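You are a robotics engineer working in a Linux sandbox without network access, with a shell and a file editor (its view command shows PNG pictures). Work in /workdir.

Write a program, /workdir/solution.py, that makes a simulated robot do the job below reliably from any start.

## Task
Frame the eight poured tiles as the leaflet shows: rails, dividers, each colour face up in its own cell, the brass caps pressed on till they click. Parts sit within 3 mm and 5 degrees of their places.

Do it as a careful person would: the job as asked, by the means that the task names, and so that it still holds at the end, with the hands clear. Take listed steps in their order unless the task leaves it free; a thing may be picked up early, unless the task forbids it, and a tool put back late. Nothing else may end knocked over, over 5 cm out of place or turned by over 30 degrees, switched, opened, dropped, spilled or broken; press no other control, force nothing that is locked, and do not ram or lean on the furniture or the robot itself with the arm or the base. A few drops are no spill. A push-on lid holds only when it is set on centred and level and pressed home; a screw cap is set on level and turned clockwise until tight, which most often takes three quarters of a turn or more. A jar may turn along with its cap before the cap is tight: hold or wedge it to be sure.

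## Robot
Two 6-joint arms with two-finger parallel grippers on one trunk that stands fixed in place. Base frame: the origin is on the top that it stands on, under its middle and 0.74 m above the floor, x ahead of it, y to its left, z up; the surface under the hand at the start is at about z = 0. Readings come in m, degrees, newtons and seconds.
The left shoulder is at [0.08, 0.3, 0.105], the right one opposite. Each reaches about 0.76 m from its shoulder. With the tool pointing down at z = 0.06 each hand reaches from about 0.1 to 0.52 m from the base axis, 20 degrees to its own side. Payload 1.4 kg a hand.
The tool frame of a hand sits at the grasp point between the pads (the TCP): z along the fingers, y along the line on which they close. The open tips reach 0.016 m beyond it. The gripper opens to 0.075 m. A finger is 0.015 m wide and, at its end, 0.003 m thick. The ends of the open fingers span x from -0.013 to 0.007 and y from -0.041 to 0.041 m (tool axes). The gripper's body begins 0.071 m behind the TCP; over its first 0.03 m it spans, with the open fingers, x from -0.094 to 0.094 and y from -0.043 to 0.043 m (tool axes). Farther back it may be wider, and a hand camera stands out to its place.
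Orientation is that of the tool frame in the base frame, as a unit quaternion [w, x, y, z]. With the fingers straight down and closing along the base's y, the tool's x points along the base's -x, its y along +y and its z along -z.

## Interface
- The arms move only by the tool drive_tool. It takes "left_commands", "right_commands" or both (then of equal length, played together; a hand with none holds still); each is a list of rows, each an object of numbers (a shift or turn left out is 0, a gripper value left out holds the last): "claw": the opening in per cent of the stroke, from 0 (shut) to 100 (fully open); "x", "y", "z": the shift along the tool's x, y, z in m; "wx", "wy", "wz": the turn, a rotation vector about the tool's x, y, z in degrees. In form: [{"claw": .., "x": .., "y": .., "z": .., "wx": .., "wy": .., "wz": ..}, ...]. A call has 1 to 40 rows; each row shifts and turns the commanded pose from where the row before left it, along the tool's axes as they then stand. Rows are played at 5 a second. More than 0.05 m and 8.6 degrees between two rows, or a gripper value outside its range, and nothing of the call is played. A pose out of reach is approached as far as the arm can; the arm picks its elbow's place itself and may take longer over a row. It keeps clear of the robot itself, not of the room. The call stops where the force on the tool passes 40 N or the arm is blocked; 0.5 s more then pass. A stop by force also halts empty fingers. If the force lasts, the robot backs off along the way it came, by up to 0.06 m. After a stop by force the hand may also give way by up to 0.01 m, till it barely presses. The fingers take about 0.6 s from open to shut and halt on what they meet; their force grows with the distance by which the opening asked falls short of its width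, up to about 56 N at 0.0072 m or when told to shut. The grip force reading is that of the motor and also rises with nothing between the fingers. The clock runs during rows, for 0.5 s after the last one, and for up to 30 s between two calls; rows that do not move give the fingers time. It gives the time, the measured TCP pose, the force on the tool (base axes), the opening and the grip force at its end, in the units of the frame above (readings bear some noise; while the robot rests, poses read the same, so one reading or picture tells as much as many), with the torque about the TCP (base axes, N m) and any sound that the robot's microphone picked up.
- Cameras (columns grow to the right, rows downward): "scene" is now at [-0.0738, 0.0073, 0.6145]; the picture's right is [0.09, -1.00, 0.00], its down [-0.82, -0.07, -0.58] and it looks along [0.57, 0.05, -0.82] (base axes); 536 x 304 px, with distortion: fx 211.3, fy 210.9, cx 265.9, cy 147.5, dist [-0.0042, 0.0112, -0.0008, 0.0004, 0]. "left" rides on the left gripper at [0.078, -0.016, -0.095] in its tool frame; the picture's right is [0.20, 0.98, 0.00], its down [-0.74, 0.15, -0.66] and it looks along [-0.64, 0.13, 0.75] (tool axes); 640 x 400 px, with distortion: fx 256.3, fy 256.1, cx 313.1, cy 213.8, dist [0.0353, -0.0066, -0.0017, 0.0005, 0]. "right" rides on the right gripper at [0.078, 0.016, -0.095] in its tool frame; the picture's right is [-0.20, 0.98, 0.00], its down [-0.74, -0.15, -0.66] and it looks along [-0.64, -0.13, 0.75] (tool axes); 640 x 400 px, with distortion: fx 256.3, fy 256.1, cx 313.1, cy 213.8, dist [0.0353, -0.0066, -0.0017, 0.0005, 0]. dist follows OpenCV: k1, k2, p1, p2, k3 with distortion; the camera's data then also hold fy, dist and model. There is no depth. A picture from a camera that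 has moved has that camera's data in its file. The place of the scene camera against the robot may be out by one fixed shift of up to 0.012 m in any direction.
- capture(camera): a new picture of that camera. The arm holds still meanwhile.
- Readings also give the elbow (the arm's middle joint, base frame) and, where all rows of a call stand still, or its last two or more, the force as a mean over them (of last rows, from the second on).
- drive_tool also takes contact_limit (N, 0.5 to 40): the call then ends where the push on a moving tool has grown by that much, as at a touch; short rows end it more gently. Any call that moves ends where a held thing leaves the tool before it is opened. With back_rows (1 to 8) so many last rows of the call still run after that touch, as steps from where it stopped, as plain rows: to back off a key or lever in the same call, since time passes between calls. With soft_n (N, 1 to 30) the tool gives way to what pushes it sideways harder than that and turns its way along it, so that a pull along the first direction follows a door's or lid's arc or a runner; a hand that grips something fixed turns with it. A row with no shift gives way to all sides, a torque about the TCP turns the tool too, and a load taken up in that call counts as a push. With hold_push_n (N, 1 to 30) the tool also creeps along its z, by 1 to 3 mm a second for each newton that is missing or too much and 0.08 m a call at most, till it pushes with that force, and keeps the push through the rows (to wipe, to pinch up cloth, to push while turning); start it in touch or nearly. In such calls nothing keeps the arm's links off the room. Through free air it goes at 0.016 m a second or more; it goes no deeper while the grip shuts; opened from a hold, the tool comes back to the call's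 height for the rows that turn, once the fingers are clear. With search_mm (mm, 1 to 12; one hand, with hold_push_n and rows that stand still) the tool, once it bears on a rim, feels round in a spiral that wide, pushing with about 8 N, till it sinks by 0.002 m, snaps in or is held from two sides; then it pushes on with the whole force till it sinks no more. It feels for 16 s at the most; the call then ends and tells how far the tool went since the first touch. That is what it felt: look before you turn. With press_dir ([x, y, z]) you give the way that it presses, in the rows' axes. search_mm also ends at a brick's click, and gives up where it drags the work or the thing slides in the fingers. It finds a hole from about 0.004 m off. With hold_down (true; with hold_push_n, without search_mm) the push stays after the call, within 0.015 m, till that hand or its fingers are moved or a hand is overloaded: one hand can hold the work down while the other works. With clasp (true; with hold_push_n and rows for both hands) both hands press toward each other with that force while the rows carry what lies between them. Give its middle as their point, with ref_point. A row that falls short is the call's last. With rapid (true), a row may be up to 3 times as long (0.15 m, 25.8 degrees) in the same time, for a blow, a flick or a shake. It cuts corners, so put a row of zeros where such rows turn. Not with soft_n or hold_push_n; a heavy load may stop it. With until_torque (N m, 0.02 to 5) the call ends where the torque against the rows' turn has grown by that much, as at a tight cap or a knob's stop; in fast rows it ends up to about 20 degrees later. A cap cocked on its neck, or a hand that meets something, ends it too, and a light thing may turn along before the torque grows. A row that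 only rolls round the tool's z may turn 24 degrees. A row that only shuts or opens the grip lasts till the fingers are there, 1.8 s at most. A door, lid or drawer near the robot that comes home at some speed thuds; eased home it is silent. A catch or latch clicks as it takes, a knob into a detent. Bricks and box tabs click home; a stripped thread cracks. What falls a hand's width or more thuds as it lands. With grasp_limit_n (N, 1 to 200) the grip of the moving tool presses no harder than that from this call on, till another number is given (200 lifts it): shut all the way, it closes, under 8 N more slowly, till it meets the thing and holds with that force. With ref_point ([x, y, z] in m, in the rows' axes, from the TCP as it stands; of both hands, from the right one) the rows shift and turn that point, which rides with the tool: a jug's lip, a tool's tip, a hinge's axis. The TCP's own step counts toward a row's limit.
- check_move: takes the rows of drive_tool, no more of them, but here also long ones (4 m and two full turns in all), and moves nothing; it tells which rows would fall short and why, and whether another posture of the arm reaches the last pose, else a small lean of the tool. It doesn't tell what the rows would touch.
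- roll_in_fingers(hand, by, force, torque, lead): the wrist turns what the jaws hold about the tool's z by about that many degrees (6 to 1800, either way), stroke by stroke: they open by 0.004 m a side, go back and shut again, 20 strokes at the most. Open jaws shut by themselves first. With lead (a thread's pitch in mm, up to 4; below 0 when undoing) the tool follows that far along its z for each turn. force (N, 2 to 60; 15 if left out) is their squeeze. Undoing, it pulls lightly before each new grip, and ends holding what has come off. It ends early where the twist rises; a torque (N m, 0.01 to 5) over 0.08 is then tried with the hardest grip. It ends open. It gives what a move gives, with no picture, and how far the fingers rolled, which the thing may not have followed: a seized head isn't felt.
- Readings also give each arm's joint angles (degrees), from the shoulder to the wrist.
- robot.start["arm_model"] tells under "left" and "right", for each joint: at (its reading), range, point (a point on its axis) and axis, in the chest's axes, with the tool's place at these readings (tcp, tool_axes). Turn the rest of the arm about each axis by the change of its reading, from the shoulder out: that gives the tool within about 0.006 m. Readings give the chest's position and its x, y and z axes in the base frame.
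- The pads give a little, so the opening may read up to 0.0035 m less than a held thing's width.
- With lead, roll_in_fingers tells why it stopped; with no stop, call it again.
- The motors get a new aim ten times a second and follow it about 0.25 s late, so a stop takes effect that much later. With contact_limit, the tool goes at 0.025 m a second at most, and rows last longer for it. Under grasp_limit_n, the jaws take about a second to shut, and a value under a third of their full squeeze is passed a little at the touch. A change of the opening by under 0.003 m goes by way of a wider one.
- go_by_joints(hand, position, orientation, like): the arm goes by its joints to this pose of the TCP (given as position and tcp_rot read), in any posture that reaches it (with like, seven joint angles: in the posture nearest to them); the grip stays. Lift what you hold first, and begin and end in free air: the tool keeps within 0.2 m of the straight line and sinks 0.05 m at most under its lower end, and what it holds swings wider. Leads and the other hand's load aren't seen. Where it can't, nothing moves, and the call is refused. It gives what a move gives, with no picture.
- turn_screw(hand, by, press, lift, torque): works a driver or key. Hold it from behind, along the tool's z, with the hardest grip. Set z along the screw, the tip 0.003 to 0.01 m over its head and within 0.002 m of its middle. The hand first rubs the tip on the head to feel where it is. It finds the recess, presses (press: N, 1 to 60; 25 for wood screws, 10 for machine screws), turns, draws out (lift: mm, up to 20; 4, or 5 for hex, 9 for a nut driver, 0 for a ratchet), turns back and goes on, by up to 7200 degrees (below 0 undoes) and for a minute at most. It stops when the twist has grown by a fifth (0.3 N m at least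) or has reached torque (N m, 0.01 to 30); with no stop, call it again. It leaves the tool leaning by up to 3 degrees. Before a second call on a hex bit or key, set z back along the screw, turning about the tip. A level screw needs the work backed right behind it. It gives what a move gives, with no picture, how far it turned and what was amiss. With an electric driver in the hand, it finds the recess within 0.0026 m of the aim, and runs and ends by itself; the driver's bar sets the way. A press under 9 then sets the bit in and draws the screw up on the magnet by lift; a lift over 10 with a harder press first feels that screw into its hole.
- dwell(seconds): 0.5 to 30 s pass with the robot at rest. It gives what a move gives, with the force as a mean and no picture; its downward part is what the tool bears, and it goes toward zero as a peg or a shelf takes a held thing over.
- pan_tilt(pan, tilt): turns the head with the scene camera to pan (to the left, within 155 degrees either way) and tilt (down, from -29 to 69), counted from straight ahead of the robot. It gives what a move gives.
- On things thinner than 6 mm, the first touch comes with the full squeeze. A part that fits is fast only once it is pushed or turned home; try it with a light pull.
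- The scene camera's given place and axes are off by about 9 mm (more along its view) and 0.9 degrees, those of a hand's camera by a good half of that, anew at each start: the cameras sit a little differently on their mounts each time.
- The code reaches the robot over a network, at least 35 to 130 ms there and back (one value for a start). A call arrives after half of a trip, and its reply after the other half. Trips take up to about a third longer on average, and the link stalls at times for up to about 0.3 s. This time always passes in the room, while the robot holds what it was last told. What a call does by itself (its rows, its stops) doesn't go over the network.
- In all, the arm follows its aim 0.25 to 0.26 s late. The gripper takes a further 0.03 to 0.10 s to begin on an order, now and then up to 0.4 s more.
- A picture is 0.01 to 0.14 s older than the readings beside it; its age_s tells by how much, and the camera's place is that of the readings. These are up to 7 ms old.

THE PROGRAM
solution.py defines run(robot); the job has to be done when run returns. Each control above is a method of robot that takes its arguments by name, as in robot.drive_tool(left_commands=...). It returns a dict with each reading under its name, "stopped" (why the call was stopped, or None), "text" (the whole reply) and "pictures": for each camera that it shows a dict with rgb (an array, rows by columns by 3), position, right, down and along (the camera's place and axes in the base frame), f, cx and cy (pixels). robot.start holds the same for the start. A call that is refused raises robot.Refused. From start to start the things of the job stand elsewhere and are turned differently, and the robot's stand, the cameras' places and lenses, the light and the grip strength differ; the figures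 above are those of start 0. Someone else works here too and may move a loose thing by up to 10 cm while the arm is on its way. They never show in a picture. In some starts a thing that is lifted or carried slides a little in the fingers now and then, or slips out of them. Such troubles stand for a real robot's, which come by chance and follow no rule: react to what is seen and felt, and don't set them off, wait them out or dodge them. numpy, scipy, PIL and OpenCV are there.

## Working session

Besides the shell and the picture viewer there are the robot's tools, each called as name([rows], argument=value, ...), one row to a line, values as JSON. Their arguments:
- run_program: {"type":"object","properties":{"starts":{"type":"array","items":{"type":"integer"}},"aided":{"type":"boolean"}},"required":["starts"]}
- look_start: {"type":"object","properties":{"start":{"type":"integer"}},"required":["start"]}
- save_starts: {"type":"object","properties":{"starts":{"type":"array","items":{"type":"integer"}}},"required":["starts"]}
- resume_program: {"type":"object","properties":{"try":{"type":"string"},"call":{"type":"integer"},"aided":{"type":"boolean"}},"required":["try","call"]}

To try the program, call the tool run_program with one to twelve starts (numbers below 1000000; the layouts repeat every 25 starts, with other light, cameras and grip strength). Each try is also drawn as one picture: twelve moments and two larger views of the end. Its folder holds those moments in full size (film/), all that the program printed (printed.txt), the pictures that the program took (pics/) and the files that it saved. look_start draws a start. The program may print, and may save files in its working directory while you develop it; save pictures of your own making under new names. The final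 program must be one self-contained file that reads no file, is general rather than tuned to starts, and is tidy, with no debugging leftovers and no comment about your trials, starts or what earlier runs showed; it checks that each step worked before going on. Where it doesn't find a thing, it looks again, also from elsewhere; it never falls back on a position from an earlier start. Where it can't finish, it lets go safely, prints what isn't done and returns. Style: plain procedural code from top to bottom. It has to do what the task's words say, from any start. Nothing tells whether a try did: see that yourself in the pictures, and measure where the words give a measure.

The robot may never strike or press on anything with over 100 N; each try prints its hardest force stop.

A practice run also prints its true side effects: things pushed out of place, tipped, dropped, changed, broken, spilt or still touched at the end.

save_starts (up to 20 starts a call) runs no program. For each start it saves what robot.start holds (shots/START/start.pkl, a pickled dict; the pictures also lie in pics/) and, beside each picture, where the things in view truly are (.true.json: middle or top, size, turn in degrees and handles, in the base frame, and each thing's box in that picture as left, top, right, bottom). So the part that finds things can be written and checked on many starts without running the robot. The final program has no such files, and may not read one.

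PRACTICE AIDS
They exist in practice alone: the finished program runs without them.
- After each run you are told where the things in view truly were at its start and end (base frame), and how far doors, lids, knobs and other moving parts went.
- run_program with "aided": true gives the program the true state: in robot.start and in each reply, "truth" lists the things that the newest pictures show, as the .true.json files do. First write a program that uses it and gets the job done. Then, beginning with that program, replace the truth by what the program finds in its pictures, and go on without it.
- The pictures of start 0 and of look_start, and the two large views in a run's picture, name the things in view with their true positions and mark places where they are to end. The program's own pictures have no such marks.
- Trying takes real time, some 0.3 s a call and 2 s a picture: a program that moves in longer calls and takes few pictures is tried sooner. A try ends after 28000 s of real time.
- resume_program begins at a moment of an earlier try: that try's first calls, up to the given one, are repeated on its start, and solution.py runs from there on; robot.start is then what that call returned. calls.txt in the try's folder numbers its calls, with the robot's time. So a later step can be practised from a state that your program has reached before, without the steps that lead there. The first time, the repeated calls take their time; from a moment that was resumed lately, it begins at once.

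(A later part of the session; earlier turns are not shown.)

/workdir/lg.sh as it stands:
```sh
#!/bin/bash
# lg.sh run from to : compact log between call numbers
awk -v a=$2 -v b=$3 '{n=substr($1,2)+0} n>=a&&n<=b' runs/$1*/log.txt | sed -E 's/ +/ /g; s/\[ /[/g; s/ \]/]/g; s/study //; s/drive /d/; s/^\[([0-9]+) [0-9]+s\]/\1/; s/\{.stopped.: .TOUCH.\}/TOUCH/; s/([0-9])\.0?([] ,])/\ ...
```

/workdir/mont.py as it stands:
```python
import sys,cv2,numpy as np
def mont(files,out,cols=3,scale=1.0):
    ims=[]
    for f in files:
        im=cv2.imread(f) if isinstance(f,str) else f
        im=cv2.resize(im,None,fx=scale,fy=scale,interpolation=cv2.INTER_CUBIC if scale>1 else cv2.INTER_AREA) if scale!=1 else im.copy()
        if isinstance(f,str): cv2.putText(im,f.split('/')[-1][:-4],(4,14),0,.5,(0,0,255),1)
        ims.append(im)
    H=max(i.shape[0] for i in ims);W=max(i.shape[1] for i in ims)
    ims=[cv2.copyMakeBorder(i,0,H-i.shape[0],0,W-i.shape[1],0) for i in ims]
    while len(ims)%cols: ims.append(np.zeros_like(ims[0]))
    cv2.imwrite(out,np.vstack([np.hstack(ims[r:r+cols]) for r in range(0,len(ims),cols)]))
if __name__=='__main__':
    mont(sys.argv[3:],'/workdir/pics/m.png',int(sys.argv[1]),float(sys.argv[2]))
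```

```bash
cd /workdir; cat src/p8*.py src/p9*.py
```

```text
# ---------------------------------------------------------------- picking

def corners_of(kind):
    return HALF[kind] * [(x, y, -1) for x in (-1, 1) for y in (-1, 1)]


def is_seen(thing):
    return thing["samples"] >= 4 and thing["agreement"] > 0.4 and thing["ends"] > 0.3


def is_gripped(hand, kind):
    narrowest = HALF["cap"][2] if kind == "cap" + STANCES[1] else HALF[kind][1]
    return 2 * narrowest - 3.5 * MM < opening_of(hand) < 2 * HALF[kind][1] + 2.5 * MM


def working_opening(thing, frame):
    """How far the fingers may open around a thing with the tool at this pose."""
    narrow = 2 * (HALF[thing["kind"]][1] + FINGER_GAP)
    balls = hand_balls(narrow)
    near = (distance_to(obstacles(thing)[2:], apply(frame, balls[:, :3])) - balls[:, 3]).min()
    return narrow + 2 * np.clip((near - FINGER_GAP) / 2, 0, 3 * MM)


def lower(hand, goal, pace, force):
    """Lowers the tool to a pose, or till it touches. Friction may pass for a touch, so it goes on while it sinks."""
    for attempt in range(4):
        height = tool_pose(hand)[2, 3]
        glide(hand, goal, pace, contact_limit=force)
        if tool_pose(hand)[2, 3] < goal[2, 3] + 1.5 * MM or attempt and tool_pose(hand)[2, 3] > height - MM:
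            return


def go_over(thing, plan):
    set_claw(plan["hand"], 2 * HALF[thing["kind"]][1] + 0.022)
    travel(plan["hand"], above(plan["hand"], thing["pose"] @ plan["grasp"], 0.05))
    loosen(thing["slot"], spread((1, 1, 0), (0, 0, 1)))
    take_stock(look(plan["hand"]))


def approach(thing, place, away=None):
    """Goes over a thing with a plan that still fits after a close look, and gives that plan; None if there is none."""
    hands = HANDS
    for _ in range(4):
        plan, before = choose_plan(thing, place, hands, away), thing["pose"]
        if np.isinf(plan["cost"]) and hands != HANDS:
            plan = choose_plan(thing, place, HANDS, away)
        if np.isinf(plan["cost"]):
            hands = HANDS
            peer_at(before[:3, 3])
        else:
            hands = (plan["hand"],)
            go_over(thing, plan)
            if not is_seen(thing):
                thing["state"] = "lost"
            elif thing["state"] == "loose" and is_near(before, thing["pose"], 4, 4):
                return plan
        if thing["state"] == "lost":
            raise Failed(f"the {thing['kind']} is not where it was")
    return None


def pinched(kind, frame):
    """A thing's pose in the tool's frame once the fingers have squared it up between them."""
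    across = max((frame @ twins(kind))[:, :3, 1], key=lambda axis: abs(axis[1]))
    across = across * np.sign(across[1]) * (upright(kind) != "cap" or kind == "cap")
    return pose(frame[:3, 3] * (1, 0, 1), turn(np.cross(across, Y)) @ frame[:3, :3])


def grip(thing, plan):
    """Goes down from over a thing and shuts the fingers on it."""
    hand, kind = plan["hand"], thing["kind"]
    lift = HALF[kind][2] - apply(plan["grasp"], FINGER_BALLS[:2, :3])[:, 2].min() + 6 * MM
    set_claw(hand, working_opening(thing, thing["pose"] @ plan["grasp"]))
    follow(hand, [above(hand, thing["pose"] @ pose(Z * lift) @ plan["grasp"], 0)], 0.5)
    look(hand)
    if not is_seen(thing):
        thing["state"] = "lost"
        raise Failed(f"the {kind} is not under the fingers")
    goal = thing["pose"] @ plan["grasp"]
    glide(hand, true_chain(world[hand], above(hand, thing["pose"] @ pose(Z * (lift - 3 * MM)) @ plan["grasp"], 0))[0])
    lower(hand, goal, 0.1, 12)
    if not is_near(tool_pose(hand), goal, (4, 4, 3), 3):
        raise Failed(f"the fingers did not get down around the {kind}")
    frame = inverse(tool_pose(hand)) @ thing["pose"]
    set_claw(hand, 0)
    if not is_gripped(hand, kind):
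        thing["state"] = "lost"
        raise Failed(f"the fingers missed the {kind}")
    thing.update(state=hand, origin=thing["pose"], pose=pinched(kind, frame), usual=0.75)
    forget(thing["slot"], spread(0.05, 0.05))
    loosen_grip(thing, spread((0.6, 0.3, 0.5), (0.5, 0.6, 0.5)))


def check_load(hand):
    """Looks how the held thing sits in the fingers, since it may have slid. The fingers hide most of a cap."""
    thing = held_by(hand)
    if not is_gripped(hand, thing["kind"]):
        raise Failed(f"the {thing['kind']} slipped out")
    is_cap = upright(thing["kind"]) == "cap"
    along, down = (0.2, 0.2) if is_cap else (0.6, 0.2) if is_bar(thing["kind"]) else (0.6, 0.6)
    loosen_grip(thing, spread((along, 0.05, down), (0.05, 0.6, 0.05)))
    view = look(hand)
    if not is_cap:
        if thing["agreement"] < max(thing["usual"] - 0.2, 0.55) or not is_seen(thing):
            refit(view, thing, grip_doubt(thing, spread((4, 0.6, 3), (1, 7, 1))))
        thing["usual"] = thing["agreement"]
        if thing["agreement"] < 0.35:
            raise Failed(f"the {thing['kind']} is not seen in the fingers")


# ---------------------------------------------------------------- setting down

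def let_go(hand):
    thing = held_by(hand)
    thing.update(pose=pose_of(thing), state="loose")
    set_claw(hand, working_opening(thing, tool_pose(hand)))
    rise(hand, 0.04)


def draw_back(hand):
    """Draws the open fingers out lengthwise; nearly level if they lean so far that a thing may lie on the lower one."""
    tool = tool_pose(hand)
    glide(hand, shifted(tool, -0.02 * tool[:3, 2] * (1, 1, 0.2 if abs(tool[2, 1]) > 0.6 else 1)), 0.1)


def put_down(hand, spot_pose, path):
    """Takes the tool along a path that ends with the held thing on a free spot. A tumbled thing is then sought anew."""
    thing = held_by(hand)
    thing["moves"] += 1
    travel(hand, above(hand, path[0], 0.025))
    look(hand)
    for number, frame in enumerate(path[:-1]):
        glide(hand, frame, contact_limit=25)
        if number == 0:
            set_claw(hand, 0, 10)
    lower(hand, shifted(path[-1], -7 * MM * Z), 0.1, 7)
    if thing["kind"] in PARTS:
        let_go(hand)
        lay(thing, flat_pose(*thing["pose"][:2, 3], spot_pose[2, 3], yaw_of(thing["pose"])), 3, 3)
    else:
        thing.update(pose=spot_pose, state="lost")
        set_claw(hand, 2 * HALF[thing["kind"]][1] + 3.5 * MM)
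        draw_back(hand)
        rise(hand, 0.04)


def set_aside(hand):
    """Lays the held thing on the nearest free spot, or else back where it was. It is looked at anew afterwards."""
    thing = held_by(hand)
    spots, grasp = free_spots(thing), inverse(thing["pose"])
    spots = np.concatenate([*(spots[:, None] @ twins(thing["kind"])), [thing["origin"]]])
    costs = strain(hand, spots @ grasp, thing["kind"], 0.012, obstacles(thing))
    costs = np.r_[(costs + 10 * np.linalg.norm(spots[:, :3, 3] - pose_of(thing)[:3, 3], axis=1))[:-1], 50]
    put_down(hand, spots[costs.argmin()], spots[None, costs.argmin()] @ grasp)
    thing["state"] = "lost"


def target_of(thing, place):
    """Where a thing belongs. The parts that it has to fit between count as they really sit."""
    goal = world["board"]["pose"] @ place
    shifts, weights = np.zeros(3), np.full(3, 1e-6)
    for other in standing(thing)[2:]:
        touching = distance_to([other], apply(goal, np.vstack([spine(thing["kind"]), HALF[thing["kind"]] * (X, -X, Y, -Y)])))
        if other["state"] == "set" and other["kind"] not in TILES + ("cap",) and touching.min() < 4 * MM:
            own = inverse(world["board"]["pose"] @ other["place"])
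            error = apply(other["pose"] @ own, goal[None, :3, 3])[0] - goal[:3, 3]
            binds = np.abs(other["pose"][:3, 1]) + 4 * (thing["kind"] == "short divider" and other["kind"] == "long divider")
            shifts, weights = shifts + error * binds, weights + binds
    if thing["kind"].endswith("rail") or thing["kind"] == "cap":
        return goal
    return shifted(goal, shifts / weights * (1, 1, 0))


def miss_of(thing, frame):
    """How far the lower corners of a thing are from those of a pose."""
    return apply(pose_of(thing), corners_of(thing["kind"])) - apply(frame, corners_of(thing["kind"]))


def tool_for(thing, place, shift):
    """The tool's pose at which the held thing is this far from its place."""
    return shifted(target_of(thing, place), shift) @ inverse(thing["pose"])


def sink(thing, place, goal):
    """Lowers the tool toward a pose, and gives the heights of the held thing's corners over its seat."""
    lower(thing["state"], goal, 0.06, 6)
    jolt_board()
    loosen_grip(thing, spread((0.3, 0, 0.3), (0, 1.5, 0)))
    check_load(thing["state"])
    return miss_of(thing, target_of(thing, place))[:, 2]


def over_seat(thing, place, depth):
    """The pose straight below the tool at which the held thing would be this far under its seat."""
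    return shifted(tool_pose(thing["state"]), -Z * (miss_of(thing, target_of(thing, place))[:, 2].mean() + depth))


def wiggle(thing, place, size):
    """Rubs the held thing round its place in growing circles, bearing down lightly, so that it finds the way in."""
    hand, shares = thing["state"], np.linspace(0, 1, 37)
    middle = tool_for(thing, place, Z * miss_of(thing, target_of(thing, place))[:, 2].mean())
    circles = size * (0.45 + 0.55 * shares) * np.exp(2j * np.pi * (3 * shares + world["random"].random()))
    shifts = np.c_[circles.real, circles.imag, -(1.5 + 2 * shares) * MM]
    trace(hand, shifted(middle, np.vstack([shifts, shifts[-1] * Z])), 0.05, contact_limit=20)


def press(thing, place):
    """Presses a cap down, harder each time. Tells whether it has clicked or is seen to be home."""
    clicks = world["clicks"]
    for force in (14, 20, 28):
        glide(thing["state"], over_seat(thing, place, 0.02), 0.05, contact_limit=force)
        if world["clicks"] > clicks:
            return True
    return (np.abs(pose_of(thing) - target_of(thing, place))[:3, 3] < np.array([2.5, 2.5, 0.8]) * MM).all()


def hover(thing, place, shift):
    """Brings the held thing this far from its place. The joints' friction may leave it short, so it tries again."""
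    hand = thing["state"]
    for _ in range(3):
        glide(hand, tool_for(thing, place, shift))
        if is_near(tool_pose(hand), tool_for(thing, place, shift), (1.2, 1.2, 2.5), 1):
            break
    check_load(hand)


def is_in(kind, heights, attempt):
    """Whether the heights of a held thing's corners over its seat tell that it has gone in."""
    return max(heights.mean(), heights.max() - 3.5 * MM) < (4.5 if kind == "cap" else 2.5 + 0.15 * attempt) * MM


def off_line(place):
    """How far the long divider is from the board's middle line where a short one is to cross it."""
    crossing = (world["board"]["pose"] @ place)[None, :3, 3]
    return abs(apply(inverse(world["long divider"]["pose"]), crossing)[0, 1])


def insert(thing, place):
    """Lowers the held thing into its place. Where it catches, it is rubbed about, or lifted and aimed anew."""
    hand, kind, clicks = thing["state"], thing["kind"], world["clicks"]
    entry, bias = (ENTRY[kind] + 3) * MM, np.zeros(3)
    travel(hand, above(hand, tool_for(thing, place, bias), entry + 0.011))
    check_load(hand)
    for attempt in range(8):
        hover(thing, place, bias + Z * entry)
        heights, last = sink(thing, place, tool_for(thing, place, bias - 3 * MM * Z)), np.inf
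        bias -= 0.5 * np.clip(miss_of(thing, target_of(thing, place)).mean(0), -3 * MM, 3 * MM) * (1, 1, 0)
        # Rubbing shoves the loose dividers about, so a tile is aimed anew a few times first.
        while not is_in(kind, heights, attempt) and heights.mean() < last - 1.5 * MM and (attempt > 3 or kind not in TILES):
            last = heights.mean()
            wiggle(thing, place, (3 + 0.2 * attempt) * MM)
            heights = sink(thing, place, over_seat(thing, place, 3 * MM))
        if world["clicks"] > clicks and kind == "cap":
            return
        if is_in(kind, heights, attempt) and (kind != "cap" or press(thing, place)):
            return
        rise(hand, max(entry - heights.min(), 2 * MM), 0.15)
        if kind == "short divider" and off_line(place) > 1.4 * MM:
            raise Failed("the long divider has shifted")
    world[hand]["awkward"].append(tool_pose(hand))
    raise Failed(f"the {kind} does not go in")


def off_centre(thing, place):
    """How far a tile is from the middle of its play, or the long divider's notches are from the middle line."""
    frame = inverse(world["board"]["pose"] @ place) @ pose_of(thing)
    if thing["kind"] in TILES:
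        return np.linalg.norm(frame[:2, 3])
    return np.abs(apply(frame, np.outer((-0.064, 0.064), X))[:, 1]).max()


def centre(thing, place):
    """Nudges the held thing to the middle of its play."""
    for attempt in range(20):
        if off_centre(thing, place) < ((1.2 if thing["kind"] in TILES else 0.4) + 0.02 * attempt) * MM:
            return
        glide(thing["state"], shifted(world["board"]["pose"] @ place, Z * MM) @ inverse(thing["pose"]))
        jolt_board()
        check_load(thing["state"])


def adjust(thing):
    """Takes hold of a part in the frame and centres it without lifting it out."""
    place = thing["place"]
    plan = make_plan(thing, place)
    if np.isfinite(plan["cost"]):
        go_over(thing, plan)
        grip(thing, plan)
        try:
            check_load(plan["hand"])
            centre(thing, place)
        finally:
            let_go(plan["hand"])
            sits_well(plan["hand"], thing, place)


def set_in(thing, plan):
    """Sets the held thing in its place. A rail is pushed outward on its pegs, to leave room for the dividers."""
    hand, place, kind = plan["hand"], plan["place"], thing["kind"]
    insert(thing, place)
    if kind.endswith("rail"):
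        away = world["board"]["pose"][:3, :3] @ np.sign(place[:3, 3] * (1, 1, 0))
        glide(hand, shifted(tool_pose(hand), 3.5 * MM * away))
        jolt_board()
    if kind == "long divider":
        centre(thing, place)
    let_go(hand)
    if not sits_well(hand, thing, place):
        raise Failed(f"the {kind} does not sit right")


def sits_well(hand, thing, place):
    """Looks whether a thing lies in its place, and notes it as set if so. A bar is looked at from the side."""
    tie(thing, place, world["board"], spread((0.7, 0.7, 0.2), (0.2, 0.1, 0.03 / HALF[thing["kind"]][0])))
    thing["place"] = place
    set_claw(hand, STROKE)
    if HALF[thing["kind"]][0] > 0.05:
        joints = view_over(hand, thing["pose"][:3, 3], 0.11, np.outer((1, -1), thing["pose"][:3, 1]))
        if joints is not None:
            travel(hand, joints)
    view = take_stock(look(hand))
    if thing["kind"] != "cap":
        if not is_seen(thing) or thing["worse half"] < 0.6:
            refit(view, thing, np.diag(spread(3, (3, 0.3 / HALF[thing["kind"]][0], 2)) ** 2), 4 * MM)
        misses = np.abs(miss_of(thing, world["board"]["pose"] @ place))
        if not is_seen(thing) or misses[:, 2].max() > 2.5 * MM or misses.mean(0).max() > 2.8 * MM:
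            thing["state"] = "loose"
    return thing["state"] == "set"


# ---------------------------------------------------------------- the job

def loose(kind):
    return [thing for thing in standing() if upright(thing["kind"]) == kind and thing["state"] == "loose"]


def carry(thing, plan):
    """Takes a thing from under the hand to its place or to a spot on the way."""
    grip(thing, plan)
    rise(plan["hand"], 0.035)
    check_load(plan["hand"])
    if "place" in plan:
        set_in(thing, plan)
    else:
        put_down(plan["hand"], plan["spot"], plan["path"])


def make_room(thing, place):
    """Moves a loose part that is in the way of taking a thing."""
    other = blocker_of(thing, place)
    plan = other and approach(other, dict(open_places())[upright(other["kind"])], thing)
    if not plan:
        thing["state"] = "lost"
        raise Failed(f"there is no way to take the {thing['kind']}")
    carry(other, plan)


def urgency(thing, place):
    """Of the parts of a kind, one that lies on the nest comes first, then the one that is easiest to set."""
    cost = min(make_plan(thing, place)["cost"], 20) if thing["kind"] in PARTS else 0
    return 30 * (distance_to([world["nest"]], apply(thing["pose"], spine(thing["kind"])) * (1, 1, 0)).min() < 0) - cost


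def bring(kind, place):
    """Fills one place with a part of this kind."""
    if kind == "short divider" and off_line(place) > MM:
        adjust(world["long divider"])
    for _ in range(8):
        for thing in world["things"]:
            if thing["state"] == "lost" or thing["state"] == "missing" and upright(thing["kind"]) == kind:
                search(thing)
        if not loose(kind):
            raise Failed(f"a {kind} can't be found")
        thing = max(loose(kind), key=lambda thing: urgency(thing, place))
        plan = approach(thing, place)
        if plan:
            carry(thing, plan)
        else:
            make_room(thing, place)
        if thing["state"] == "set":
            return
    raise Failed(f"the {kind} did not get near its place")


def recover():
    """Gets both hands free and clear after a step has failed."""
    for hand in HANDS:
        thing = held_by(hand)
        if thing and not is_gripped(hand, thing["kind"]):
            thing.update(pose=pose_of(thing), state="lost")
            set_claw(hand, 2 * HALF[thing["kind"]][1] + 0.01)
        if tool_pose(hand)[2, 3] < 0.06:
            rise(hand, 0.03)
        if held_by(hand):
            set_aside(hand)


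def open_places():
    filled = [thing for thing in standing()[2:] if thing["state"] == "set"]
    return [(kind, place) for places in STEPS for kind, place in places if not any(
        thing["kind"] == kind and np.allclose(thing["place"][:3, 3], place[:3, 3]) for thing in filled)]


def look_over():
    """Looks the full frame over from close by, and centres the tiles that their neighbours have pushed aside."""
    tiles = [thing for thing in standing() if thing["kind"] in TILES]
    for tile in tiles:
        loosen(tile["slot"], spread((0.5, 0.5, 0), (0, 0, 0.5)))
    for point in apply(world["board"]["pose"], np.outer((0.065, -0.065), Y)):
        glance(sorted(HANDS, key=is_parked), point, 0.12)
    for tile in tiles:
        if tile["state"] == "set" and off_centre(tile, tile["place"]) > 2.3 * MM:
            adjust(tile)


def work():
    """Fills the places in order, then looks the frame over. A step that fails is tried again, a few times."""
    failures, checked = 0, False
    while open_places() or not checked:
        try:
            if failures:
                recover()
            if open_places():
                bring(*open_places()[0])
            else:
                look_over()
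                checked = True
            failures = 0
        except (Failed, world["robot"].Refused) as trouble:
            failures += 1
            if failures > 8:
                raise
            print(f"Trying again: {trouble}")


def run(robot):
    set_up(robot)
    try:
        survey()
        work()
    except (Failed, robot.Refused) as trouble:
        print(f"Stopped: {trouble}. Not in place: {', '.join(kind for kind, _ in open_places())}")
    try:
        recover()
        park(HANDS)
    except (Failed, robot.Refused) as trouble:
        print(f"The hands may not be clear: {trouble}")
```

```bash
cd /workdir; ls runs | tail -8; cat dev/exp_mix.py; cat dev/rec.py; ./lg.sh 025_start116 0 9999 | grep -E "PRINT|real|REFIT|SITS False|UNMATCHED|ADJUST|MAKEROOM|FINAL|EXAMINED|SEARCH|PUT|plan "
```

```text
024_start123
024_start124
025_start115
025_start116
025_start143
025_start147
025_start148
025_start149
exec(open('/workdir/dev/dv.py').read())
exec(open('/workdir/dev/rec.py').read())
PL={k:p for S in STEPS for k,p in S}
_cp=choose_plan
def choose_plan(t,*a):
    if not t.get('fake'): return _cp(t,*a)
    k=t['kind'];t['kind']=k+t['fake']
    try: return _cp(t,*a)
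    finally: t['kind']=k
def _b(h,s,p):
    t=held_by(h);CUR['t']=t
    if t.get('fake') and (len(p)>1 or p[0][2,2]>-.7): t['kind']+=t['fake'];t['fake']=False
hook('put_down',_b)
def peek(tag,h):
    t=CUR['t'];order('capture',camera=h);T=sorted([x for x in Rec.truth if kind_of(x['name'])==upright(t['kind'])],key=lambda x:np.linalg.norm(tool_pose(h)[:3,3]-x['centre']))[:1]
    say('PEEK',tag,np.round(tool_pose(h)[:3,3]*1000,1),[(x['centre'],x['yaw'],x['tilt']) for x in T])
def experiment(todo):
    global MAXFAIL,VERBOSE
    MAXFAIL=30;VERBOSE=True
    hook('draw_back',lambda h:peek('open',h),lambda r,h:peek('back',h))
    hook('lower',after=lambda r,h,*a:held_by(h) and peek('low',h))
    survey()
    for k,st in todo:
        try:
            recover()
            t=min([t for t in loose(k) if t['kind']==k],key=lambda t:make_plan(t,PL[k])['cost']);say('=== PART',k,st);t['fake']=STANCES[st];t['moves']=2
            for i in range(4):
                plan=approach(t,PL[k])
                if not plan: break
                carry(t,plan)
                if t['state']=='lost': search(t)
                if t['state']!='loose' or t['kind'] in PARTS and not t['fake']: break
            t['fake']=False
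        except (Failed,world['robot'].Refused,ValueError) as e: print('F',e)
    recover();park(HANDS)
def body():
    n=layout_of(world['robot'].start);say('layout',n,os.getcwd())
    if n==22: experiment([('short divider',1),('short divider',2),('long divider',1),('long rail',2),('short divider',1)])
    elif n==18: experiment([('long divider',2),('short divider',1),('short divider',2),('short rail',1),('short divider',1)])
    else: survey();work();recover();park(HANDS);_print('ALL SET')
def run(robot):
    dev_run(robot,body)
# development wrapper: logs calls, draws overlays, saves the state for resuming
import pickle,copy,traceback,functools
LOG=open('log.txt','w');RAW=open('raw.pkl','wb')
def say(*a):
    print(f"[{Rec.n} {world['reply'].get('clock',0):.0f}s]",*a,file=LOG,flush=True)
class Rec:
    n=0;truth=[]
    def __init__(s,robot): s.r=robot;s.start=robot.start;s.Refused=robot.Refused
    def __getattr__(s,name):
        def f(**k):
            Rec.n+=1;r=getattr(s.r,name)(**k)
            if name!='capture': pickle.dump((Rec.n,name,k,{a:b for a,b in r.items() if a not in('pictures','truth','text')},{h:world[h]['aim'] for h in HANDS if h in world},sys._getframe(3).f_code.co_name,sys._getframe(5).f_code.co_name),RAW);RAW.flush()
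            if name=='capture': Rec.truth=r.get('truth') or []
            if name=='drive_tool':
                h='left' if 'left_commands' in k else 'right';R=k[h+'_commands'];o={a:b for a,b in k.items() if 'commands' not in a and a!='press_dir'}
                extra={a:b for a,b in r.items() if not a.startswith(('left_','right_','chest','head','text','truth','pictures','clock','stopped in','stops so')) and b and 'allow' not in a}
                if 'changed by as much' in extra.get('stopped',''): extra['stopped']='TOUCH'
                if o or extra or VERBOSE: say('drive',h[0],len(R),f"{np.linalg.norm([sum(x.get(c,0) for x in R) for c in 'xyz'])*1000:.1f}",*o.values(),'F',r[h+'_contact_force'],'op',r[h+'_opening'],extra or '')
            return r
        return f
VERBOSE=False
def save_state(tag):
    pickle.dump((Rec.n,{k:v for k,v in world.items() if k!='robot'}),open(f'state_{Rec.n:04d}_{tag}.pkl','wb'))
def errs(th):
    T=[t for t in Rec.truth if kind_of(t['name'])==upright(th['kind'])]
    if not T or th['state']=='lost': return ''
    P=pose_of(th);t=min(T,key=lambda t:np.linalg.norm(P[:3,3]-t['centre']));s=symmetry(th['kind'])/DEG
    return f"true z {t['centre'][2]*1000:.0f} t{t['tilt']}"
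_study=study
def study(view):
    pickle.dump(({'truth':Rec.truth,**{k:v for k,v in view.items() if k not in('image','chances')}},{k:v for k,v in world.items() if k not in('robot','bare','room','reply')}),open(f'view_{Rec.n:04d}.pkl','wb'))
    H=[t for t in world['things'] if t['state']==view['camera']];P0=H and H[0]['pose'];C0=camera_pose(view)
    ok=_study(view)
    bad=[f"{t['kind']}:{t['samples']}:{t['agreement']:.2f}" for t in world['things'] if t['state']!='lost' and t.get('samples',0)>15 and t['agreement']<.5]
    s=f"cam {np.linalg.norm(gap(C0,camera_pose(view))[:3])*1000:.1f}"
    if H:
        t=H[0];s+=f" held {t['samples']}:{t['agreement']:.2f}:{t['ends']:.2f} slid {np.round(gap(P0,t['pose'])/spread(1,1),1)[[0,2,4]]}"
        if CUR.get('place') is not None:
            g=gap(target_of(t,CUR['place']),pose_of(t))/spread(1,1)
            if np.abs(g[:2]).max()<20: s+=f" off {np.round(g,1)} {errs(t)}"
    say('study',view['camera'][0],'' if ok else 'UNMATCHED',f"{view['agreement']:.2f}",s,bad or '')
    cv2.imwrite(f"v{Rec.n:04d}.jpg",draw(view,1 if view['camera']!='scene' else 2),[cv2.IMWRITE_JPEG_QUALITY,90])
    return ok
CUR={}
def hook(name,before=None,after=None):
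    f=globals()[name]
    def g(*a,**k):
        if before: before(*a,**k)
        r=f(*a,**k)
        if after: after(r,*a,**k)
        return r
    globals()[name]=g
hook('bring',lambda kind,place:(CUR.clear(),say('=== BRING',kind,place[:2,3]*1000),save_state('bring')))
hook('choose_plan',after=lambda p,t,*a:say('plan',t['kind'],np.round(t['pose'][:2,3]*1000),desc(p),np.round(p['spot'][:3,3]*1000) if 'spot' in p else ''))
hook('set_in',lambda t,p:(CUR.update(place=p['place']),world.update(cur=(t,p)),save_state('set')))
hook('sits_well',after=lambda r,h,t,p:say('SITS',r,t['samples'],round(t['agreement'],2),round(t['worse half'],2),round(t['ends'],2),np.round(gap(world['board']['pose']@p,t['pose'])/spread(1,1),1),errs(t)))
hook('refit',lambda v,t,*n:CUR.update(P=t['pose'],a=t['agreement']),lambda r,v,t,*n:say('REFIT',t['kind'],round(CUR['a'],2),round(t['agreement'],2),np.round(gap(CUR['P'],t['pose'])/spread(1,1),1)))
hook('pinched',lambda k,f:say('pinch',np.round(f[:3,3]*1000,1),'op',[opening_of(h) for h in HANDS]))
hook('wiggle',lambda t,p,s:say('WIGGLE',round(s*1000,1)))
hook('adjust',lambda t:(CUR.update(place=t['place']),say('ADJUST',t['kind'],round(off_centre(t,t['place'])*1000,1))))
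hook('look_over',after=lambda r:say('FINAL',[round(float(np.linalg.norm((inverse(world['board']['pose']@t['place'])@t['pose'])[:2,3])*1000),1) for t in standing()[2:] if 'place' in t]))
hook('make_room',lambda t,p:say('MAKEROOM',t['kind']))
hook('peer_at',lambda p:say('PEER',p*1000))
hook('search',lambda t:say('SEARCH',t['kind'],t['pose'][:3,3]*1000))
def _exam(r,t,f):
    T=[x for x in Rec.truth if kind_of(x['name'])==upright(t['kind'])];T=sorted(T,key=lambda x:np.linalg.norm(f[:3,3]-x['centre']))[:1]
    say('EXAMINED',r,t['kind'],np.round(t['pose'][:3,3]*1000),'tilt',round(np.degrees(np.arccos(min(1,t['pose'][2,2])))),'from',np.round(f[:2,3]*1000),[(x['centre'],x['yaw'],x['tilt']) for x in T])
hook('examine',lambda t,f:(world.update(cur=(t,f)),save_state('exam')),_exam)
hook('put_down',lambda h,s,p:say('PUT',held_by(h)['kind'],len(p),np.round(s[:3,3]*1000)))
MAXFAIL=8
def dev_run(robot,body,state=None):
    t0=time.time();robot=Rec(robot)
    try:
        if state:
            Rec.n,w=pickle.load(open(state,'rb'));world.update(w,robot=robot);world.setdefault('clicks',0)
            for h in HANDS: world[h].setdefault('awkward',[])
            for t in world['things']: t.setdefault('ends',1)
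        else: set_up(robot)
        body()
    except Exception:
        say(traceback.format_exc());_print(traceback.format_exc()[-150:])
    save_state('end');say('real',time.time()-t0)
_print=print
def print(*a,**k):
    if 'file' in k: return _print(*a,**k)
    say('PRINT',*a);Rec.fails=getattr(Rec,'fails',0)+1
    if Rec.fails>MAXFAIL: raise RuntimeError('too many failures')
def layout_of(start):
    P=np.array([t['centre'] for t in start['truth']]);best=[]
    for n in range(25):
        j=json.load(open(f'/workdir/shots/{n}/pics/000_scene.true.json'));j=j if isinstance(j,list) else j['things']
        Q=np.array([t['centre'] for t in j]);best.append((np.linalg.norm(P[:,None]-Q,axis=2).min(1)<.004).sum())
    return int(np.argmax(best))
28 SEARCH cap [0 0 0]
36 EXAMINED True cap [176 -20 7] tilt 1 from [176 -22] []
36 SEARCH cap [0 0 0]
46 EXAMINED True cap [477 -197 7] tilt 4 from [474 -196] []
46 plan long rail [461 8] r c0.3 p15 
82 plan long rail [126 -55] r c0.7 p-0 
93 REFIT long rail 0.52 0.52 [0 0 0 0 0 0]
94 PRINT Trying again: the right arm stopped: stopped in row 1 (right hand): the held thing left the tool; the commanded pose is now the measured one
96 SEARCH long rail [127.67 -57.24 42.02]
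104 EXAMINED True long rail [126 -57 6] tilt 0 from [126 -62] [([0.116, -0.064, 0.006], 90, 0)]
104 plan long rail [126 -57] r c0.7 p-0 
129 plan short rail [260 -144] l c1 p20 
170 plan short rail [207 -229] r c2.4 p-15 
199 plan cap [176 -20] l c0.6 p15 
235 plan cap [436 -185] r c0.6 p15 
258 plan cap [477 -197] r c0.3 p20 
281 plan cap [517 -183] r c0.4 p5 
303 plan long divider [319 -277] r c0.3 p10 
332 plan short divider [455 -308] r c0.3 p15 
361 plan short divider [545 -243] r c0.4 p20 
404 PRINT Trying again: the long divider has shifted
405 PUT short divider 1 [303 -155 5]
411 ADJUST long divider 1.7
429 SEARCH short divider [303.32 -155.28 5]
437 EXAMINED True short divider [302 -155 5] tilt 2 from [302 -156] [([0.293, -0.16, 0.005], 180, 0)]
437 plan short divider [302 -155] r c0.3 p15 
484 REFIT short divider 0.54 1 [-0.7 0.2 -3.1 -0.2 7.2 -0.4]
499 plan short divider [596 -311] r c0.9 p25 
523 plan teal [578 378] l c2 p30 
546 plan gold [162 377] lR c5.4 p-0 r10 [187 450 10]
555 PRINT Trying again: the fingers missed the gold
556 SEARCH gold [161.3 376.67 10]
568 EXAMINED True gold [139 369 11] tilt 1 from [140 370] [([0.126, 0.362, 0.01], 12, 0)]
568 plan gold [139 369] lR c7.9 p-15 r-10 [181 441 10]
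577 PRINT Trying again: the fingers did not get down around the gold
578 plan gold [139 369] lR c14.1 p-15 r-10 [167 469 10]
587 PRINT Trying again: the fingers did not get down around the gold
588 plan gold [139 369] lR c20.2 p-15 r-10 [180 449 10]
597 PRINT Trying again: the fingers did not get down around the gold
598 plan gold [139 369] lR c26.3 p-15 r-10 [188 437 10]
607 PRINT Trying again: the fingers did not get down around the gold
608 plan gold [139 369] lR c32.4 p-15 r-10 [189 452 10]
617 PRINT Trying again: the fingers did not get down around the gold
618 plan gold [139 369] lR c38.5 p-15 r-10 [164 473 10]
627 PRINT Trying again: the fingers did not get down around the gold
627 real 1937.1536679267883
```

```bash
cd /workdir; ./lg.sh 025_start116 544 590 220; cat show.py; cat dev/dv.py | head -60
```

```text
545 dl 2 0 200 F [-0.8, 0.7, -0.3] op 0.0748 
546 l 0.98 cam 0.7 
546 SITS True 69 0.99 0.95 0.95 [-0.2 0.2 -0 -0 -0 0] true z 23 t0
546 === BRING gold [32 32]
546 plan gold [162 377] lR c5.4 p-0 r10 [187 450 10]
547 dl 2 0 200 F [0.4, 0.8, -0.3] op 0.0717 
549 l 0.91 cam 1.2 
550 dl 2 0 200 F [-0.4, 1.4, 0.9] op 0.0606 
552 l 0.88 cam 0.9 
554 dl 1 3.3 12 F [-1.2, 0.7, 0.6] op 0.0606 
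555 dl 2 0 200 F [2, 1.9, 14.8] op 0.0001 
555 PRINT Trying again: the fingers missed the gold
556 === BRING gold [32 32]
556 SEARCH gold [161.3 376.67 10]
560 r 0.97 cam 1.1 
564 l 0.89 cam 0.7 
566 l 0.69 cam 1.2 ['nest:74:0.47', 'pink:92:0.36']
568 l 0.92 cam 0.4 
568 EXAMINED True gold [139 369 11] tilt 1 from [140 370] [([0.126, 0.362, 0.01], 12, 0)]
568 plan gold [139 369] lR c7.9 p-15 r-10 [181 441 10]
569 dl 2 0 200 F [-0.3, -0.7, 0] op 0.0718 
571 l 0.68 cam 0.5 ['green:63:0.02']
572 dl 2 0 200 F [-0.2, -0.3, -0.4] op 0.0609 
573 dl 2 42.8 F [0.7, 0.9, 0.9] op 0.0609 {'left hand out of reach, approached as far as the arm can': "row 2 (row 2: the arm would meet the robot's body; short by 0.012 m and 0 degrees)"}
574 l 0.73 cam 0.4 ['green:45:0.00']
575 dl 2 15 F [1.4, 0.8, 1.3] op 0.0609 {'left hand out of reach, approached as far as the arm can': "row 1 (row 1: the arm would meet the robot's body; short by 0.008 m and 0 degrees)"}
576 dl 5 18.8 12 F [0.6, 1.1, -0.5] op 0.0609 {'left hand out of reach, approached as far as the arm can': "row 1 (row 1: the arm would meet the robot's body; short by 0.004 m and 0 degrees)"}
577 dl 5 18.8 12 F [0.3, 0.6, -0.3] op 0.0609 {'left hand out of reach, approached as far as the arm can': "row 1 (row 1: the arm would meet the robot's body; short by 0.004 m and 0 degrees)"}
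577 PRINT Trying again: the fingers did not get down around the gold
578 === BRING gold [32 32]
578 plan gold [139 369] lR c14.1 p-15 r-10 [167 469 10]
579 dl 2 0 200 F [0.8, 1.3, -0.7] op 0.0717 
581 l 0.68 cam 0.3 ['green:63:0.03']
582 dl 2 0 200 F [-1, -0.5, -0.2] op 0.0607 
583 dl 2 43.3 F [0.3, -1, 0.7] op 0.0607 {'left hand out of reach, approached as far as the arm can': "row 2 (row 2: the arm would meet the robot's body; short by 0.012 m and 0 degrees)"}
584 l 0.73 cam 0.4 ['green:43:0.00']
585 dl 2 16.9 F [0.5, -0.9, 1.7] op 0.0607 {'left hand out of reach, approached as far as the arm can': "row 1 (row 1: the arm would meet the robot's body; short by 0.009 m and 0 degrees)"}
586 dl 5 20.7 12 F [-0.2, -0.5, 0.7] op 0.0607 {'left hand out of reach, approached as far as the arm can': "row 1 (row 1: the arm would meet the robot's body; short by 0.004 m and 0 degrees)"}
587 dl 5 20.7 12 F [0.7, -0.1, -0.2] op 0.0607 {'left hand out of reach, approached as far as the arm can': "row 1 (row 1: the arm would meet the robot's body; short by 0.004 m and 0 degrees)"}
587 PRINT Trying again: the fingers did not get down around the gold
588 === BRING gold [32 32]
588 plan gold [139 369] lR c20.2 p-15 r-10 [180 449 10]
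589 dl 2 0 200 F [0.5, -0.3, -0.8] op 0.0719 
exec(open('dev/dv.py').read())
# show.py run scale cols x0 y0 x1 y1 n...
run,sc,cols=sys.argv[1],float(sys.argv[2]),int(sys.argv[3]);x0,y0,x1,y1=map(int,sys.argv[4:8]);ims=[];k=int(np.ceil(sc))
for n in sys.argv[8:]:
    raw=n.endswith('r');pre=n.endswith('p');n=int(n.rstrip('rp'))
    v=load_view(glob.glob(f'runs/{run}*/view_{n:04d}.pkl')[0])
    if not pre and not raw: study(v)
    im=cv2.resize(v['rgb'][...,::-1],None,fx=k,fy=k,interpolation=cv2.INTER_CUBIC) if raw else draw(v,k)
    im=cv2.resize(im[y0*k:y1*k,x0*k:x1*k],None,fx=sc/k,fy=sc/k,interpolation=cv2.INTER_AREA);cv2.putText(im,str(n),(3,15),0,.5,(255,255,255));ims.append(im)
mont(ims,'pics/m.png',cols,1)
import pickle,sys,time,glob,os
for f in sorted(glob.glob('/workdir/src/p*.py')): exec(compile(open(f).read(),f,'exec'))
sys.path.insert(0,'/workdir')
from mont import mont
np.set_printoptions(precision=2,suppress=True,linewidth=220)
class Fake:
    def __init__(s,start): s.start=start
def kind_of(n): return {'corner cap':'cap','long frame rail':'long rail','short frame rail':'short rail'}.get(n,n.split()[0] if 'poured tile' in n else n)
def draw(view,sc=2,pts=True):
    im=cv2.resize(view['rgb'][...,::-1],None,fx=sc,fy=sc,interpolation=cv2.INTER_CUBIC);B=bodies_in(view)
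    S,off,q=match_edges(view,B,3,1)
    for u,g in zip(project(view,S[:,:3]),(q>.45)&(np.abs(off)<1.2)): cv2.circle(im,tuple(np.round(((u+.5)*sc-.5)*8).astype(int)),8 if sc>1 else 6,(0,200,0) if g else (255,0,255),-1,cv2.LINE_AA,3)
    return im
def ortho(view,z=.008,res=.002,img=None,x=(-.02,.74),y=(.85,-.65)):
    xs,ys=np.meshgrid(np.arange(x[1],x[0],-res),np.arange(y[0],y[1],-res),indexing='ij')
    P=np.stack([xs,ys,xs*0+z],-1);return sample(view['image'] if img is None else img,project(view,apply(inverse(camera_pose(view)),P)))
def use_truth(truths,sh=.5,an=.5):
    for t in {tuple(t['centre']):t for L in truths for t in L}.values():
        th=[a for a in world['things'] if a['kind']==kind_of(t['name']) and a['state']=='lost']
        if th: lay(th[0],flat_pose(*t['centre'],t['yaw']*DEG),sh,an);th[0]['t']=t
def labels(v):
    chance_of(v,'table');C=dict(COLOURS,table=(200,200,200),other=(0,0,0),white=(255,255,255),grey=(0,255,255),cream=(255,255,0),brass=(255,0,255))
    return (sum(c[...,None]*np.array(C[k]) for k,c in v['chances'].items() if k in C)*(.5+.5*v['clear'][...,None])).astype(np.uint8)[...,::-1]
def desc(p):
    if not np.isfinite(p['cost']): return 'NONE'
    g=p['grasp'];z=g[:3,2];x=g[:3,0];y=g[:3,1]
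    return f"{p['hand'][0]}{'R' if 'spot' in p else ''} c{p['cost']:.1f} p{np.degrees(np.arcsin(-x[2])):.0f}"+(f" r{np.degrees(np.arcsin(y[2])):.0f}" if abs(y[2])>.01 else '')
def mapimg():
    im=np.dstack([(np.clip(world['room']*2000+128,0,255)).astype(np.uint8)]*3);im[world['room']<0,2]=200
    for a in standing(): cv2.polylines(im,[footprint(a,MAP_CORNER,0)],True,(255,0,0))
    y=int((world['nest']['pose'][1,3]+1.2)/CELL);return im[50:500,y-320:y+320][::-1,::-1].copy()
def why(t,hand,rough=False,lift=.012):
    k=t['kind'];tools,costs=grasps(k,rough);F=(t['pose']@twins(k)@tools[:,None]).reshape(-1,4,4)
    j,room=solve(world[hand],np.stack([F,shifted(F,Z*lift)]));c=clearances(hand,j[0],hand_balls(2*(HALF[k][1]+FINGER_GAP)),obstacles(t))
    room=room.min(0)/DEG;ok=room>1.5
    print(k,hand,t['pose'][:2,3]*1000,'ik ok',ok.sum(),'best room',room.max().round(1),*([f'near {c[1][ok].max()*1000:.1f} around {c[2][ok].max()*1000:.1f}'] if ok.any() else []))
import json
def load_pic(f):
    j=json.load(open(f[:-4]+'.json'));j['rgb']=cv2.imread(f)[...,::-1].copy();return j
def freefit(view,bodies,n=1,firm=spread(8,3),stages=((10,2),(6,1),(4,1),(3,1),(3,1)),w=2):
    # the first n bodies move together (step in the camera's frame)
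    off=np.zeros(6);Fm=np.diag(firm**-2.);c=pose(bodies[0][1][:3,3])
    for reach,scale in stages:
        M=c@step(off)@inverse(c);B=[(s,M@f,u) for s,f,u in bodies[:n]]+[(s,f,None) for s,f,u in bodies[n:]]
        S,m,q=match_edges(view,B,reach,scale);sl=edge_slopes(view,S,c);ch=np.zeros(6)
        for width in np.geomspace(reach,w,6):
            W=sl.T*edge_weights(q,m-sl@ch,width,scale);ch=np.linalg.solve(W@sl+Fm,W@m-Fm@off)
        off=off+ch
    return c@step(off)@inverse(c),S,m-sl@ch,q,B

def load_view(f):
    v,w=pickle.load(open(f,'rb'));world.update(w)
    for h in HANDS: world[h].setdefault('awkward',[])
    d=os.path.dirname(f);n=int(f[-8:-4]);S=sorted(glob.glob(d+'/state_*'));S=[x for x in S if int(x.split('state_')[1][:4])<=n][-1:] or S[:1]
    world['long divider']=world['things'][10];w=pickle.load(open(S[0],'rb'))[1];world.update(bare=w['bare'],room=w['room'],reply=w['reply'])
    v['image']=evenly_lit(v);return v
```

```bash
cd /workdir; export OPENBLAS_NUM_THREADS=1; ls runs/025_start116 | head -20; python3 show.py 025_start116 1 2 0 0 640 400 549 552 564 574
```

```text
calls.txt
film
film.png
log.txt
pics
printed.txt
raw.pkl
solution.py
state_0028_bring.pkl
state_0030_exam.pkl
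state_0040_exam.pkl
state_0058_set.pkl
state_0082_bring.pkl
state_0093_set.pkl
state_0096_bring.pkl
state_0098_exam.pkl
state_0115_set.pkl
state_0129_bring.pkl
state_0141_set.pkl
state_0170_bring.pkl
```

View /workdir/pics/m.png

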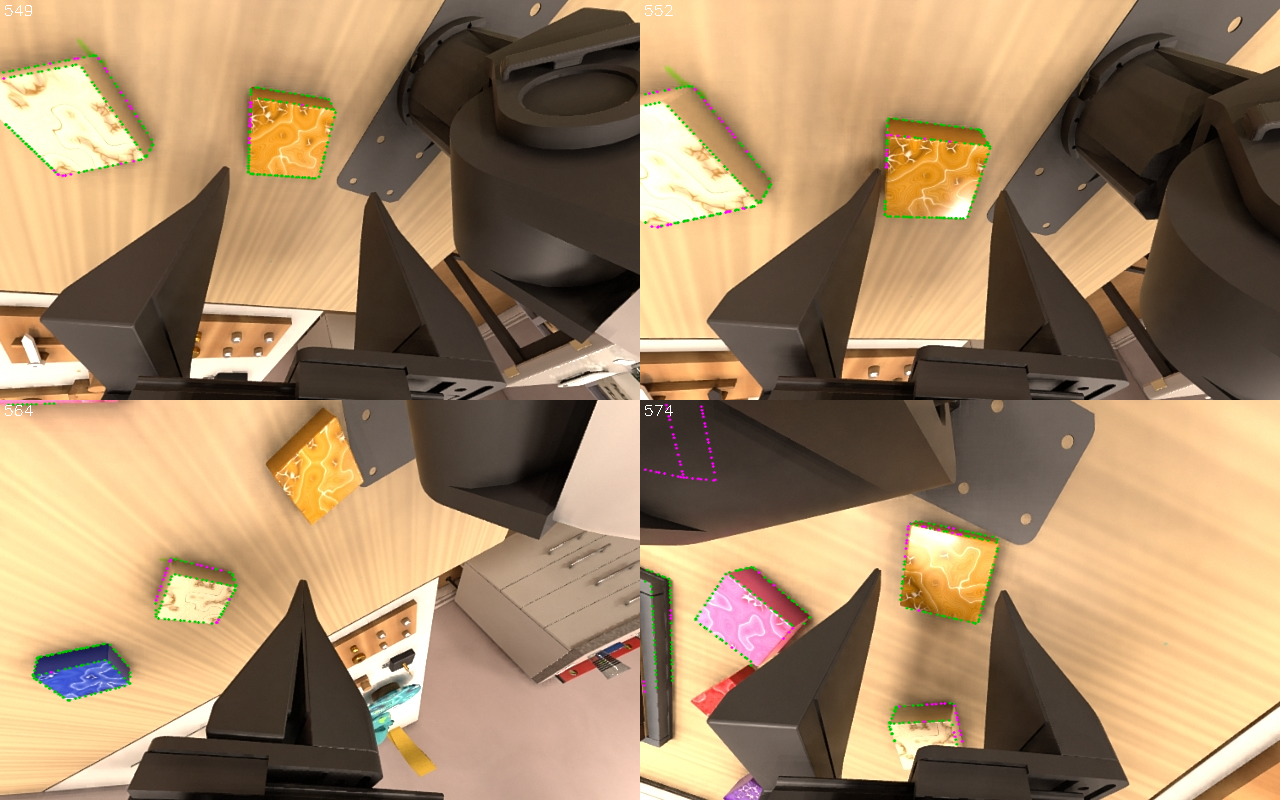

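```bash
cd /workdir; for r in 149 148 115; do echo "#### $r"; ./lg.sh 025_start$r 0 9999 | grep -E "PRINT|real|REFIT|SITS False|UNMATCHED|ADJUST|MAKEROOM|FINAL|EXAMINED|SEARCH|PUT|plan .*R |PEER"; done
```

```text
#### 149
28 SEARCH cap [0 0 0]
38 EXAMINED True cap [358 -189 7] tilt 1 from [350 -186] []
38 SEARCH cap [0 0 0]
48 EXAMINED True cap [250 -38 7] tilt 1 from [250 -38] []
82 PRINT Trying again: the fingers did not get down around the long rail
108 plan short rail [174 -201] rR c3 p5 [201 -155 6]
120 PUT short rail 1 [201 -155 6]
193 plan short rail [283 -340] rR c5.8 p10 r-10 [302 -228 6]
205 PUT short rail 1 [302 -228 6]
339 SEARCH cream [618.76 360.79 9.99]
348 EXAMINED False cream [619 361 10] tilt 0 from [618 360] [([0.607, 0.359, 0.01], 21, 0)]
360 EXAMINED False cream [619 361 10] tilt 0 from [592 356] [([0.607, 0.359, 0.01], 21, 0)]
368 EXAMINED False cream [619 361 10] tilt 0 from [345 96] [([0.607, 0.359, 0.01], 21, 0)]
374 EXAMINED False cream [619 361 10] tilt 0 from [335 -47] [([0.607, 0.359, 0.01], 21, 0)]
378 EXAMINED False cream [619 361 10] tilt 0 from [750 54] [([0.607, 0.359, 0.01], 21, 0)]
385 EXAMINED False cream [619 361 10] tilt 0 from [742 -100] [([0.607, 0.359, 0.01], 21, 0)]
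396 EXAMINED False cream [619 361 10] tilt 0 from [358 57] [([0.607, 0.359, 0.01], 21, 0)]
402 EXAMINED False cream [619 361 10] tilt 0 from [349 157] [([0.607, 0.359, 0.01], 21, 0)]
412 EXAMINED False cream [619 361 10] tilt 0 from [318 13] [([0.607, 0.359, 0.01], 21, 0)]
418 EXAMINED False cream [619 361 10] tilt 0 from [316 -5] [([0.607, 0.359, 0.01], 21, 0)]
426 EXAMINED False cream [619 361 10] tilt 0 from [6 532] [([0.607, 0.359, 0.01], 21, 0)]
432 EXAMINED False cream [619 361 10] tilt 0 from [6 502] [([0.607, 0.359, 0.01], 21, 0)]
446 EXAMINED False cream [619 361 10] tilt 0 from [322 136] [([0.607, 0.359, 0.01], 21, 0)]
452 EXAMINED False cream [619 361 10] tilt 0 from [320 110] [([0.607, 0.359, 0.01], 21, 0)]
463 EXAMINED False cream [619 361 10] tilt 0 from [332 66] [([0.607, 0.359, 0.01], 21, 0)]
469 EXAMINED False cream [619 361 10] tilt 0 from [288 43] [([0.607, 0.359, 0.01], 21, 0)]
477 EXAMINED False cream [619 361 10] tilt 0 from [362 41] [([0.607, 0.359, 0.01], 21, 0)]
489 EXAMINED False cream [619 361 10] tilt 0 from [360 15] [([0.607, 0.359, 0.01], 21, 0)]
497 EXAMINED False cream [619 361 10] tilt 0 from [321 -25] [([0.607, 0.359, 0.01], 21, 0)]
503 EXAMINED False cream [619 361 10] tilt 0 from [317 -85] [([0.607, 0.359, 0.01], 21, 0)]
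515 EXAMINED False cream [619 361 10] tilt 0 from [222 -342] [([0.607, 0.359, 0.01], 21, 0)]
618 REFIT short divider 1 1 [0 0 0 0 0 0]
623 plan short divider [534 -329] rR c4.1 p10 r-10 [506 -246 5]
635 PUT short divider 1 [506 -246 5]
736 SEARCH cream [618.69 360.87 10]
744 EXAMINED False cream [619 361 10] tilt 0 from [618 358] [([0.607, 0.359, 0.01], 21, 0)]
756 EXAMINED False cream [619 361 10] tilt 0 from [592 352] [([0.607, 0.359, 0.01], 21, 0)]
769 EXAMINED False cream [619 361 10] tilt 0 from [746 -104] [([0.607, 0.359, 0.01], 21, 0)]
775 EXAMINED False cream [619 361 10] tilt 0 from [742 -120] [([0.607, 0.359, 0.01], 21, 0)]
790 EXAMINED True cream [620 360 10] tilt 0 from [576 368] [([0.607, 0.359, 0.01], 21, 0)]
790 plan cream [620 360] lR c4.9 p29 r10 [518 464 10]
801 REFIT cream 0.41 0.41 [0 0 0 0 0 0]
801 PUT cream 1 [518 464 10]
944 FINAL [0.5, 1.7, 0.7, 1, 0.9, 1, 1.1, 0.2, 0.9, 0.9, 1, 1.2, 0.9, 0.6, 0.4, 0.9, 1.5, 1.7, 1.1, 2.2]
945 real 3205.302050113678
#### 148
28 SEARCH cap [0 0 0]
38 EXAMINED True cap [669 -280 7] tilt 2 from [656 -275] []
69 PRINT Trying again: the long rail is not under the fingers
70 SEARCH long rail [498.14 -63.57 5.99]
78 EXAMINED True long rail [525 -11 6] tilt 1 from [522 -11] [([0.522, -0.009, 0.006], -96, 0)]
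273 plan cap [559 -424] rR c6 p20 r-10 [437 -359 7]
284 PUT cap 1 [437 -359 7]
377 REFIT short divider 0.7 0.7 [0 0 0 0 0 0]
392 plan short divider [594 -335] rR c4.9 p20 r-10 [499 -343 5]
403 PUT short divider 1 [499 -343 5]
422 REFIT short divider 0.74 0.74 [0 0 0 0 0 0]
517 REFIT cream 0.65 0.65 [0 0 0 0 0 0]
535 REFIT green 0.63 0.63 [0 0 0 0 0 0]
662 REFIT red 0.62 0.83 [4.6 -0.8 1.2 0.3 -15.4 0.1]
666 PRINT Trying again: the left arm can't reach that far
666 PUT red 1 [198 -116 10]
672 SEARCH red [199.18 -114.34 10]
681 EXAMINED True red [196 -118 10] tilt 0 from [194 -117] [([0.193, -0.115, 0.01], -138, 0)]
707 FINAL [0.5, 1.5, 0.6, 0.3, 0.3, 1, 1.2, 0.3, 0.3, 0.7, 0.9, 0.4, 1.7, 0.1, 0.7, 0.7, 1.1, 1.6, 1.3, 1.1]
708 real 2074.5535221099854
#### 115
101 REFIT short rail 0.43 0.73 [1.8 0.6 0.3 -0 4.6 0.7]
111 plan short rail [382 -527] rR c5.4 p-0 r-10 [339 -477 6]
122 PUT short rail 1 [339 -477 6]
176 SEARCH cap [647.49 -455.83 6.5]
184 EXAMINED True cap [648 -456 6] tilt 3 from [646 -456] []
231 plan cap [631 -353] rR c5 p34 r10 [506 -303 7]
242 PUT cap 1 [506 -303 7]
394 PRINT Trying again: the long divider has shifted
395 PUT short divider 1 [218 -222 5]
401 ADJUST long divider 2.3
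434 SEARCH short divider [217.33 -221.46 5]
442 EXAMINED True short divider [217 -221 5] tilt 1 from [216 -222] [([0.225, -0.228, 0.005], 66, 0)]
610 REFIT green 0.79 0.79 [0 0 0 0 0 0]
679 plan red [483 159] lR c3.6 p15 [362 75 10]
691 PUT red 1 [362 75 10]
724 FINAL [1, 1.1, 1.7, 0.5, 0.4, 0.9, 0.1, 0.7, 0.5, 0.9, 0.5, 0.6, 2, 0.4, 1.2, 1.2, 1.1, 2.1, 0.5, 1.6]
725 real 1995.9010138511658
```

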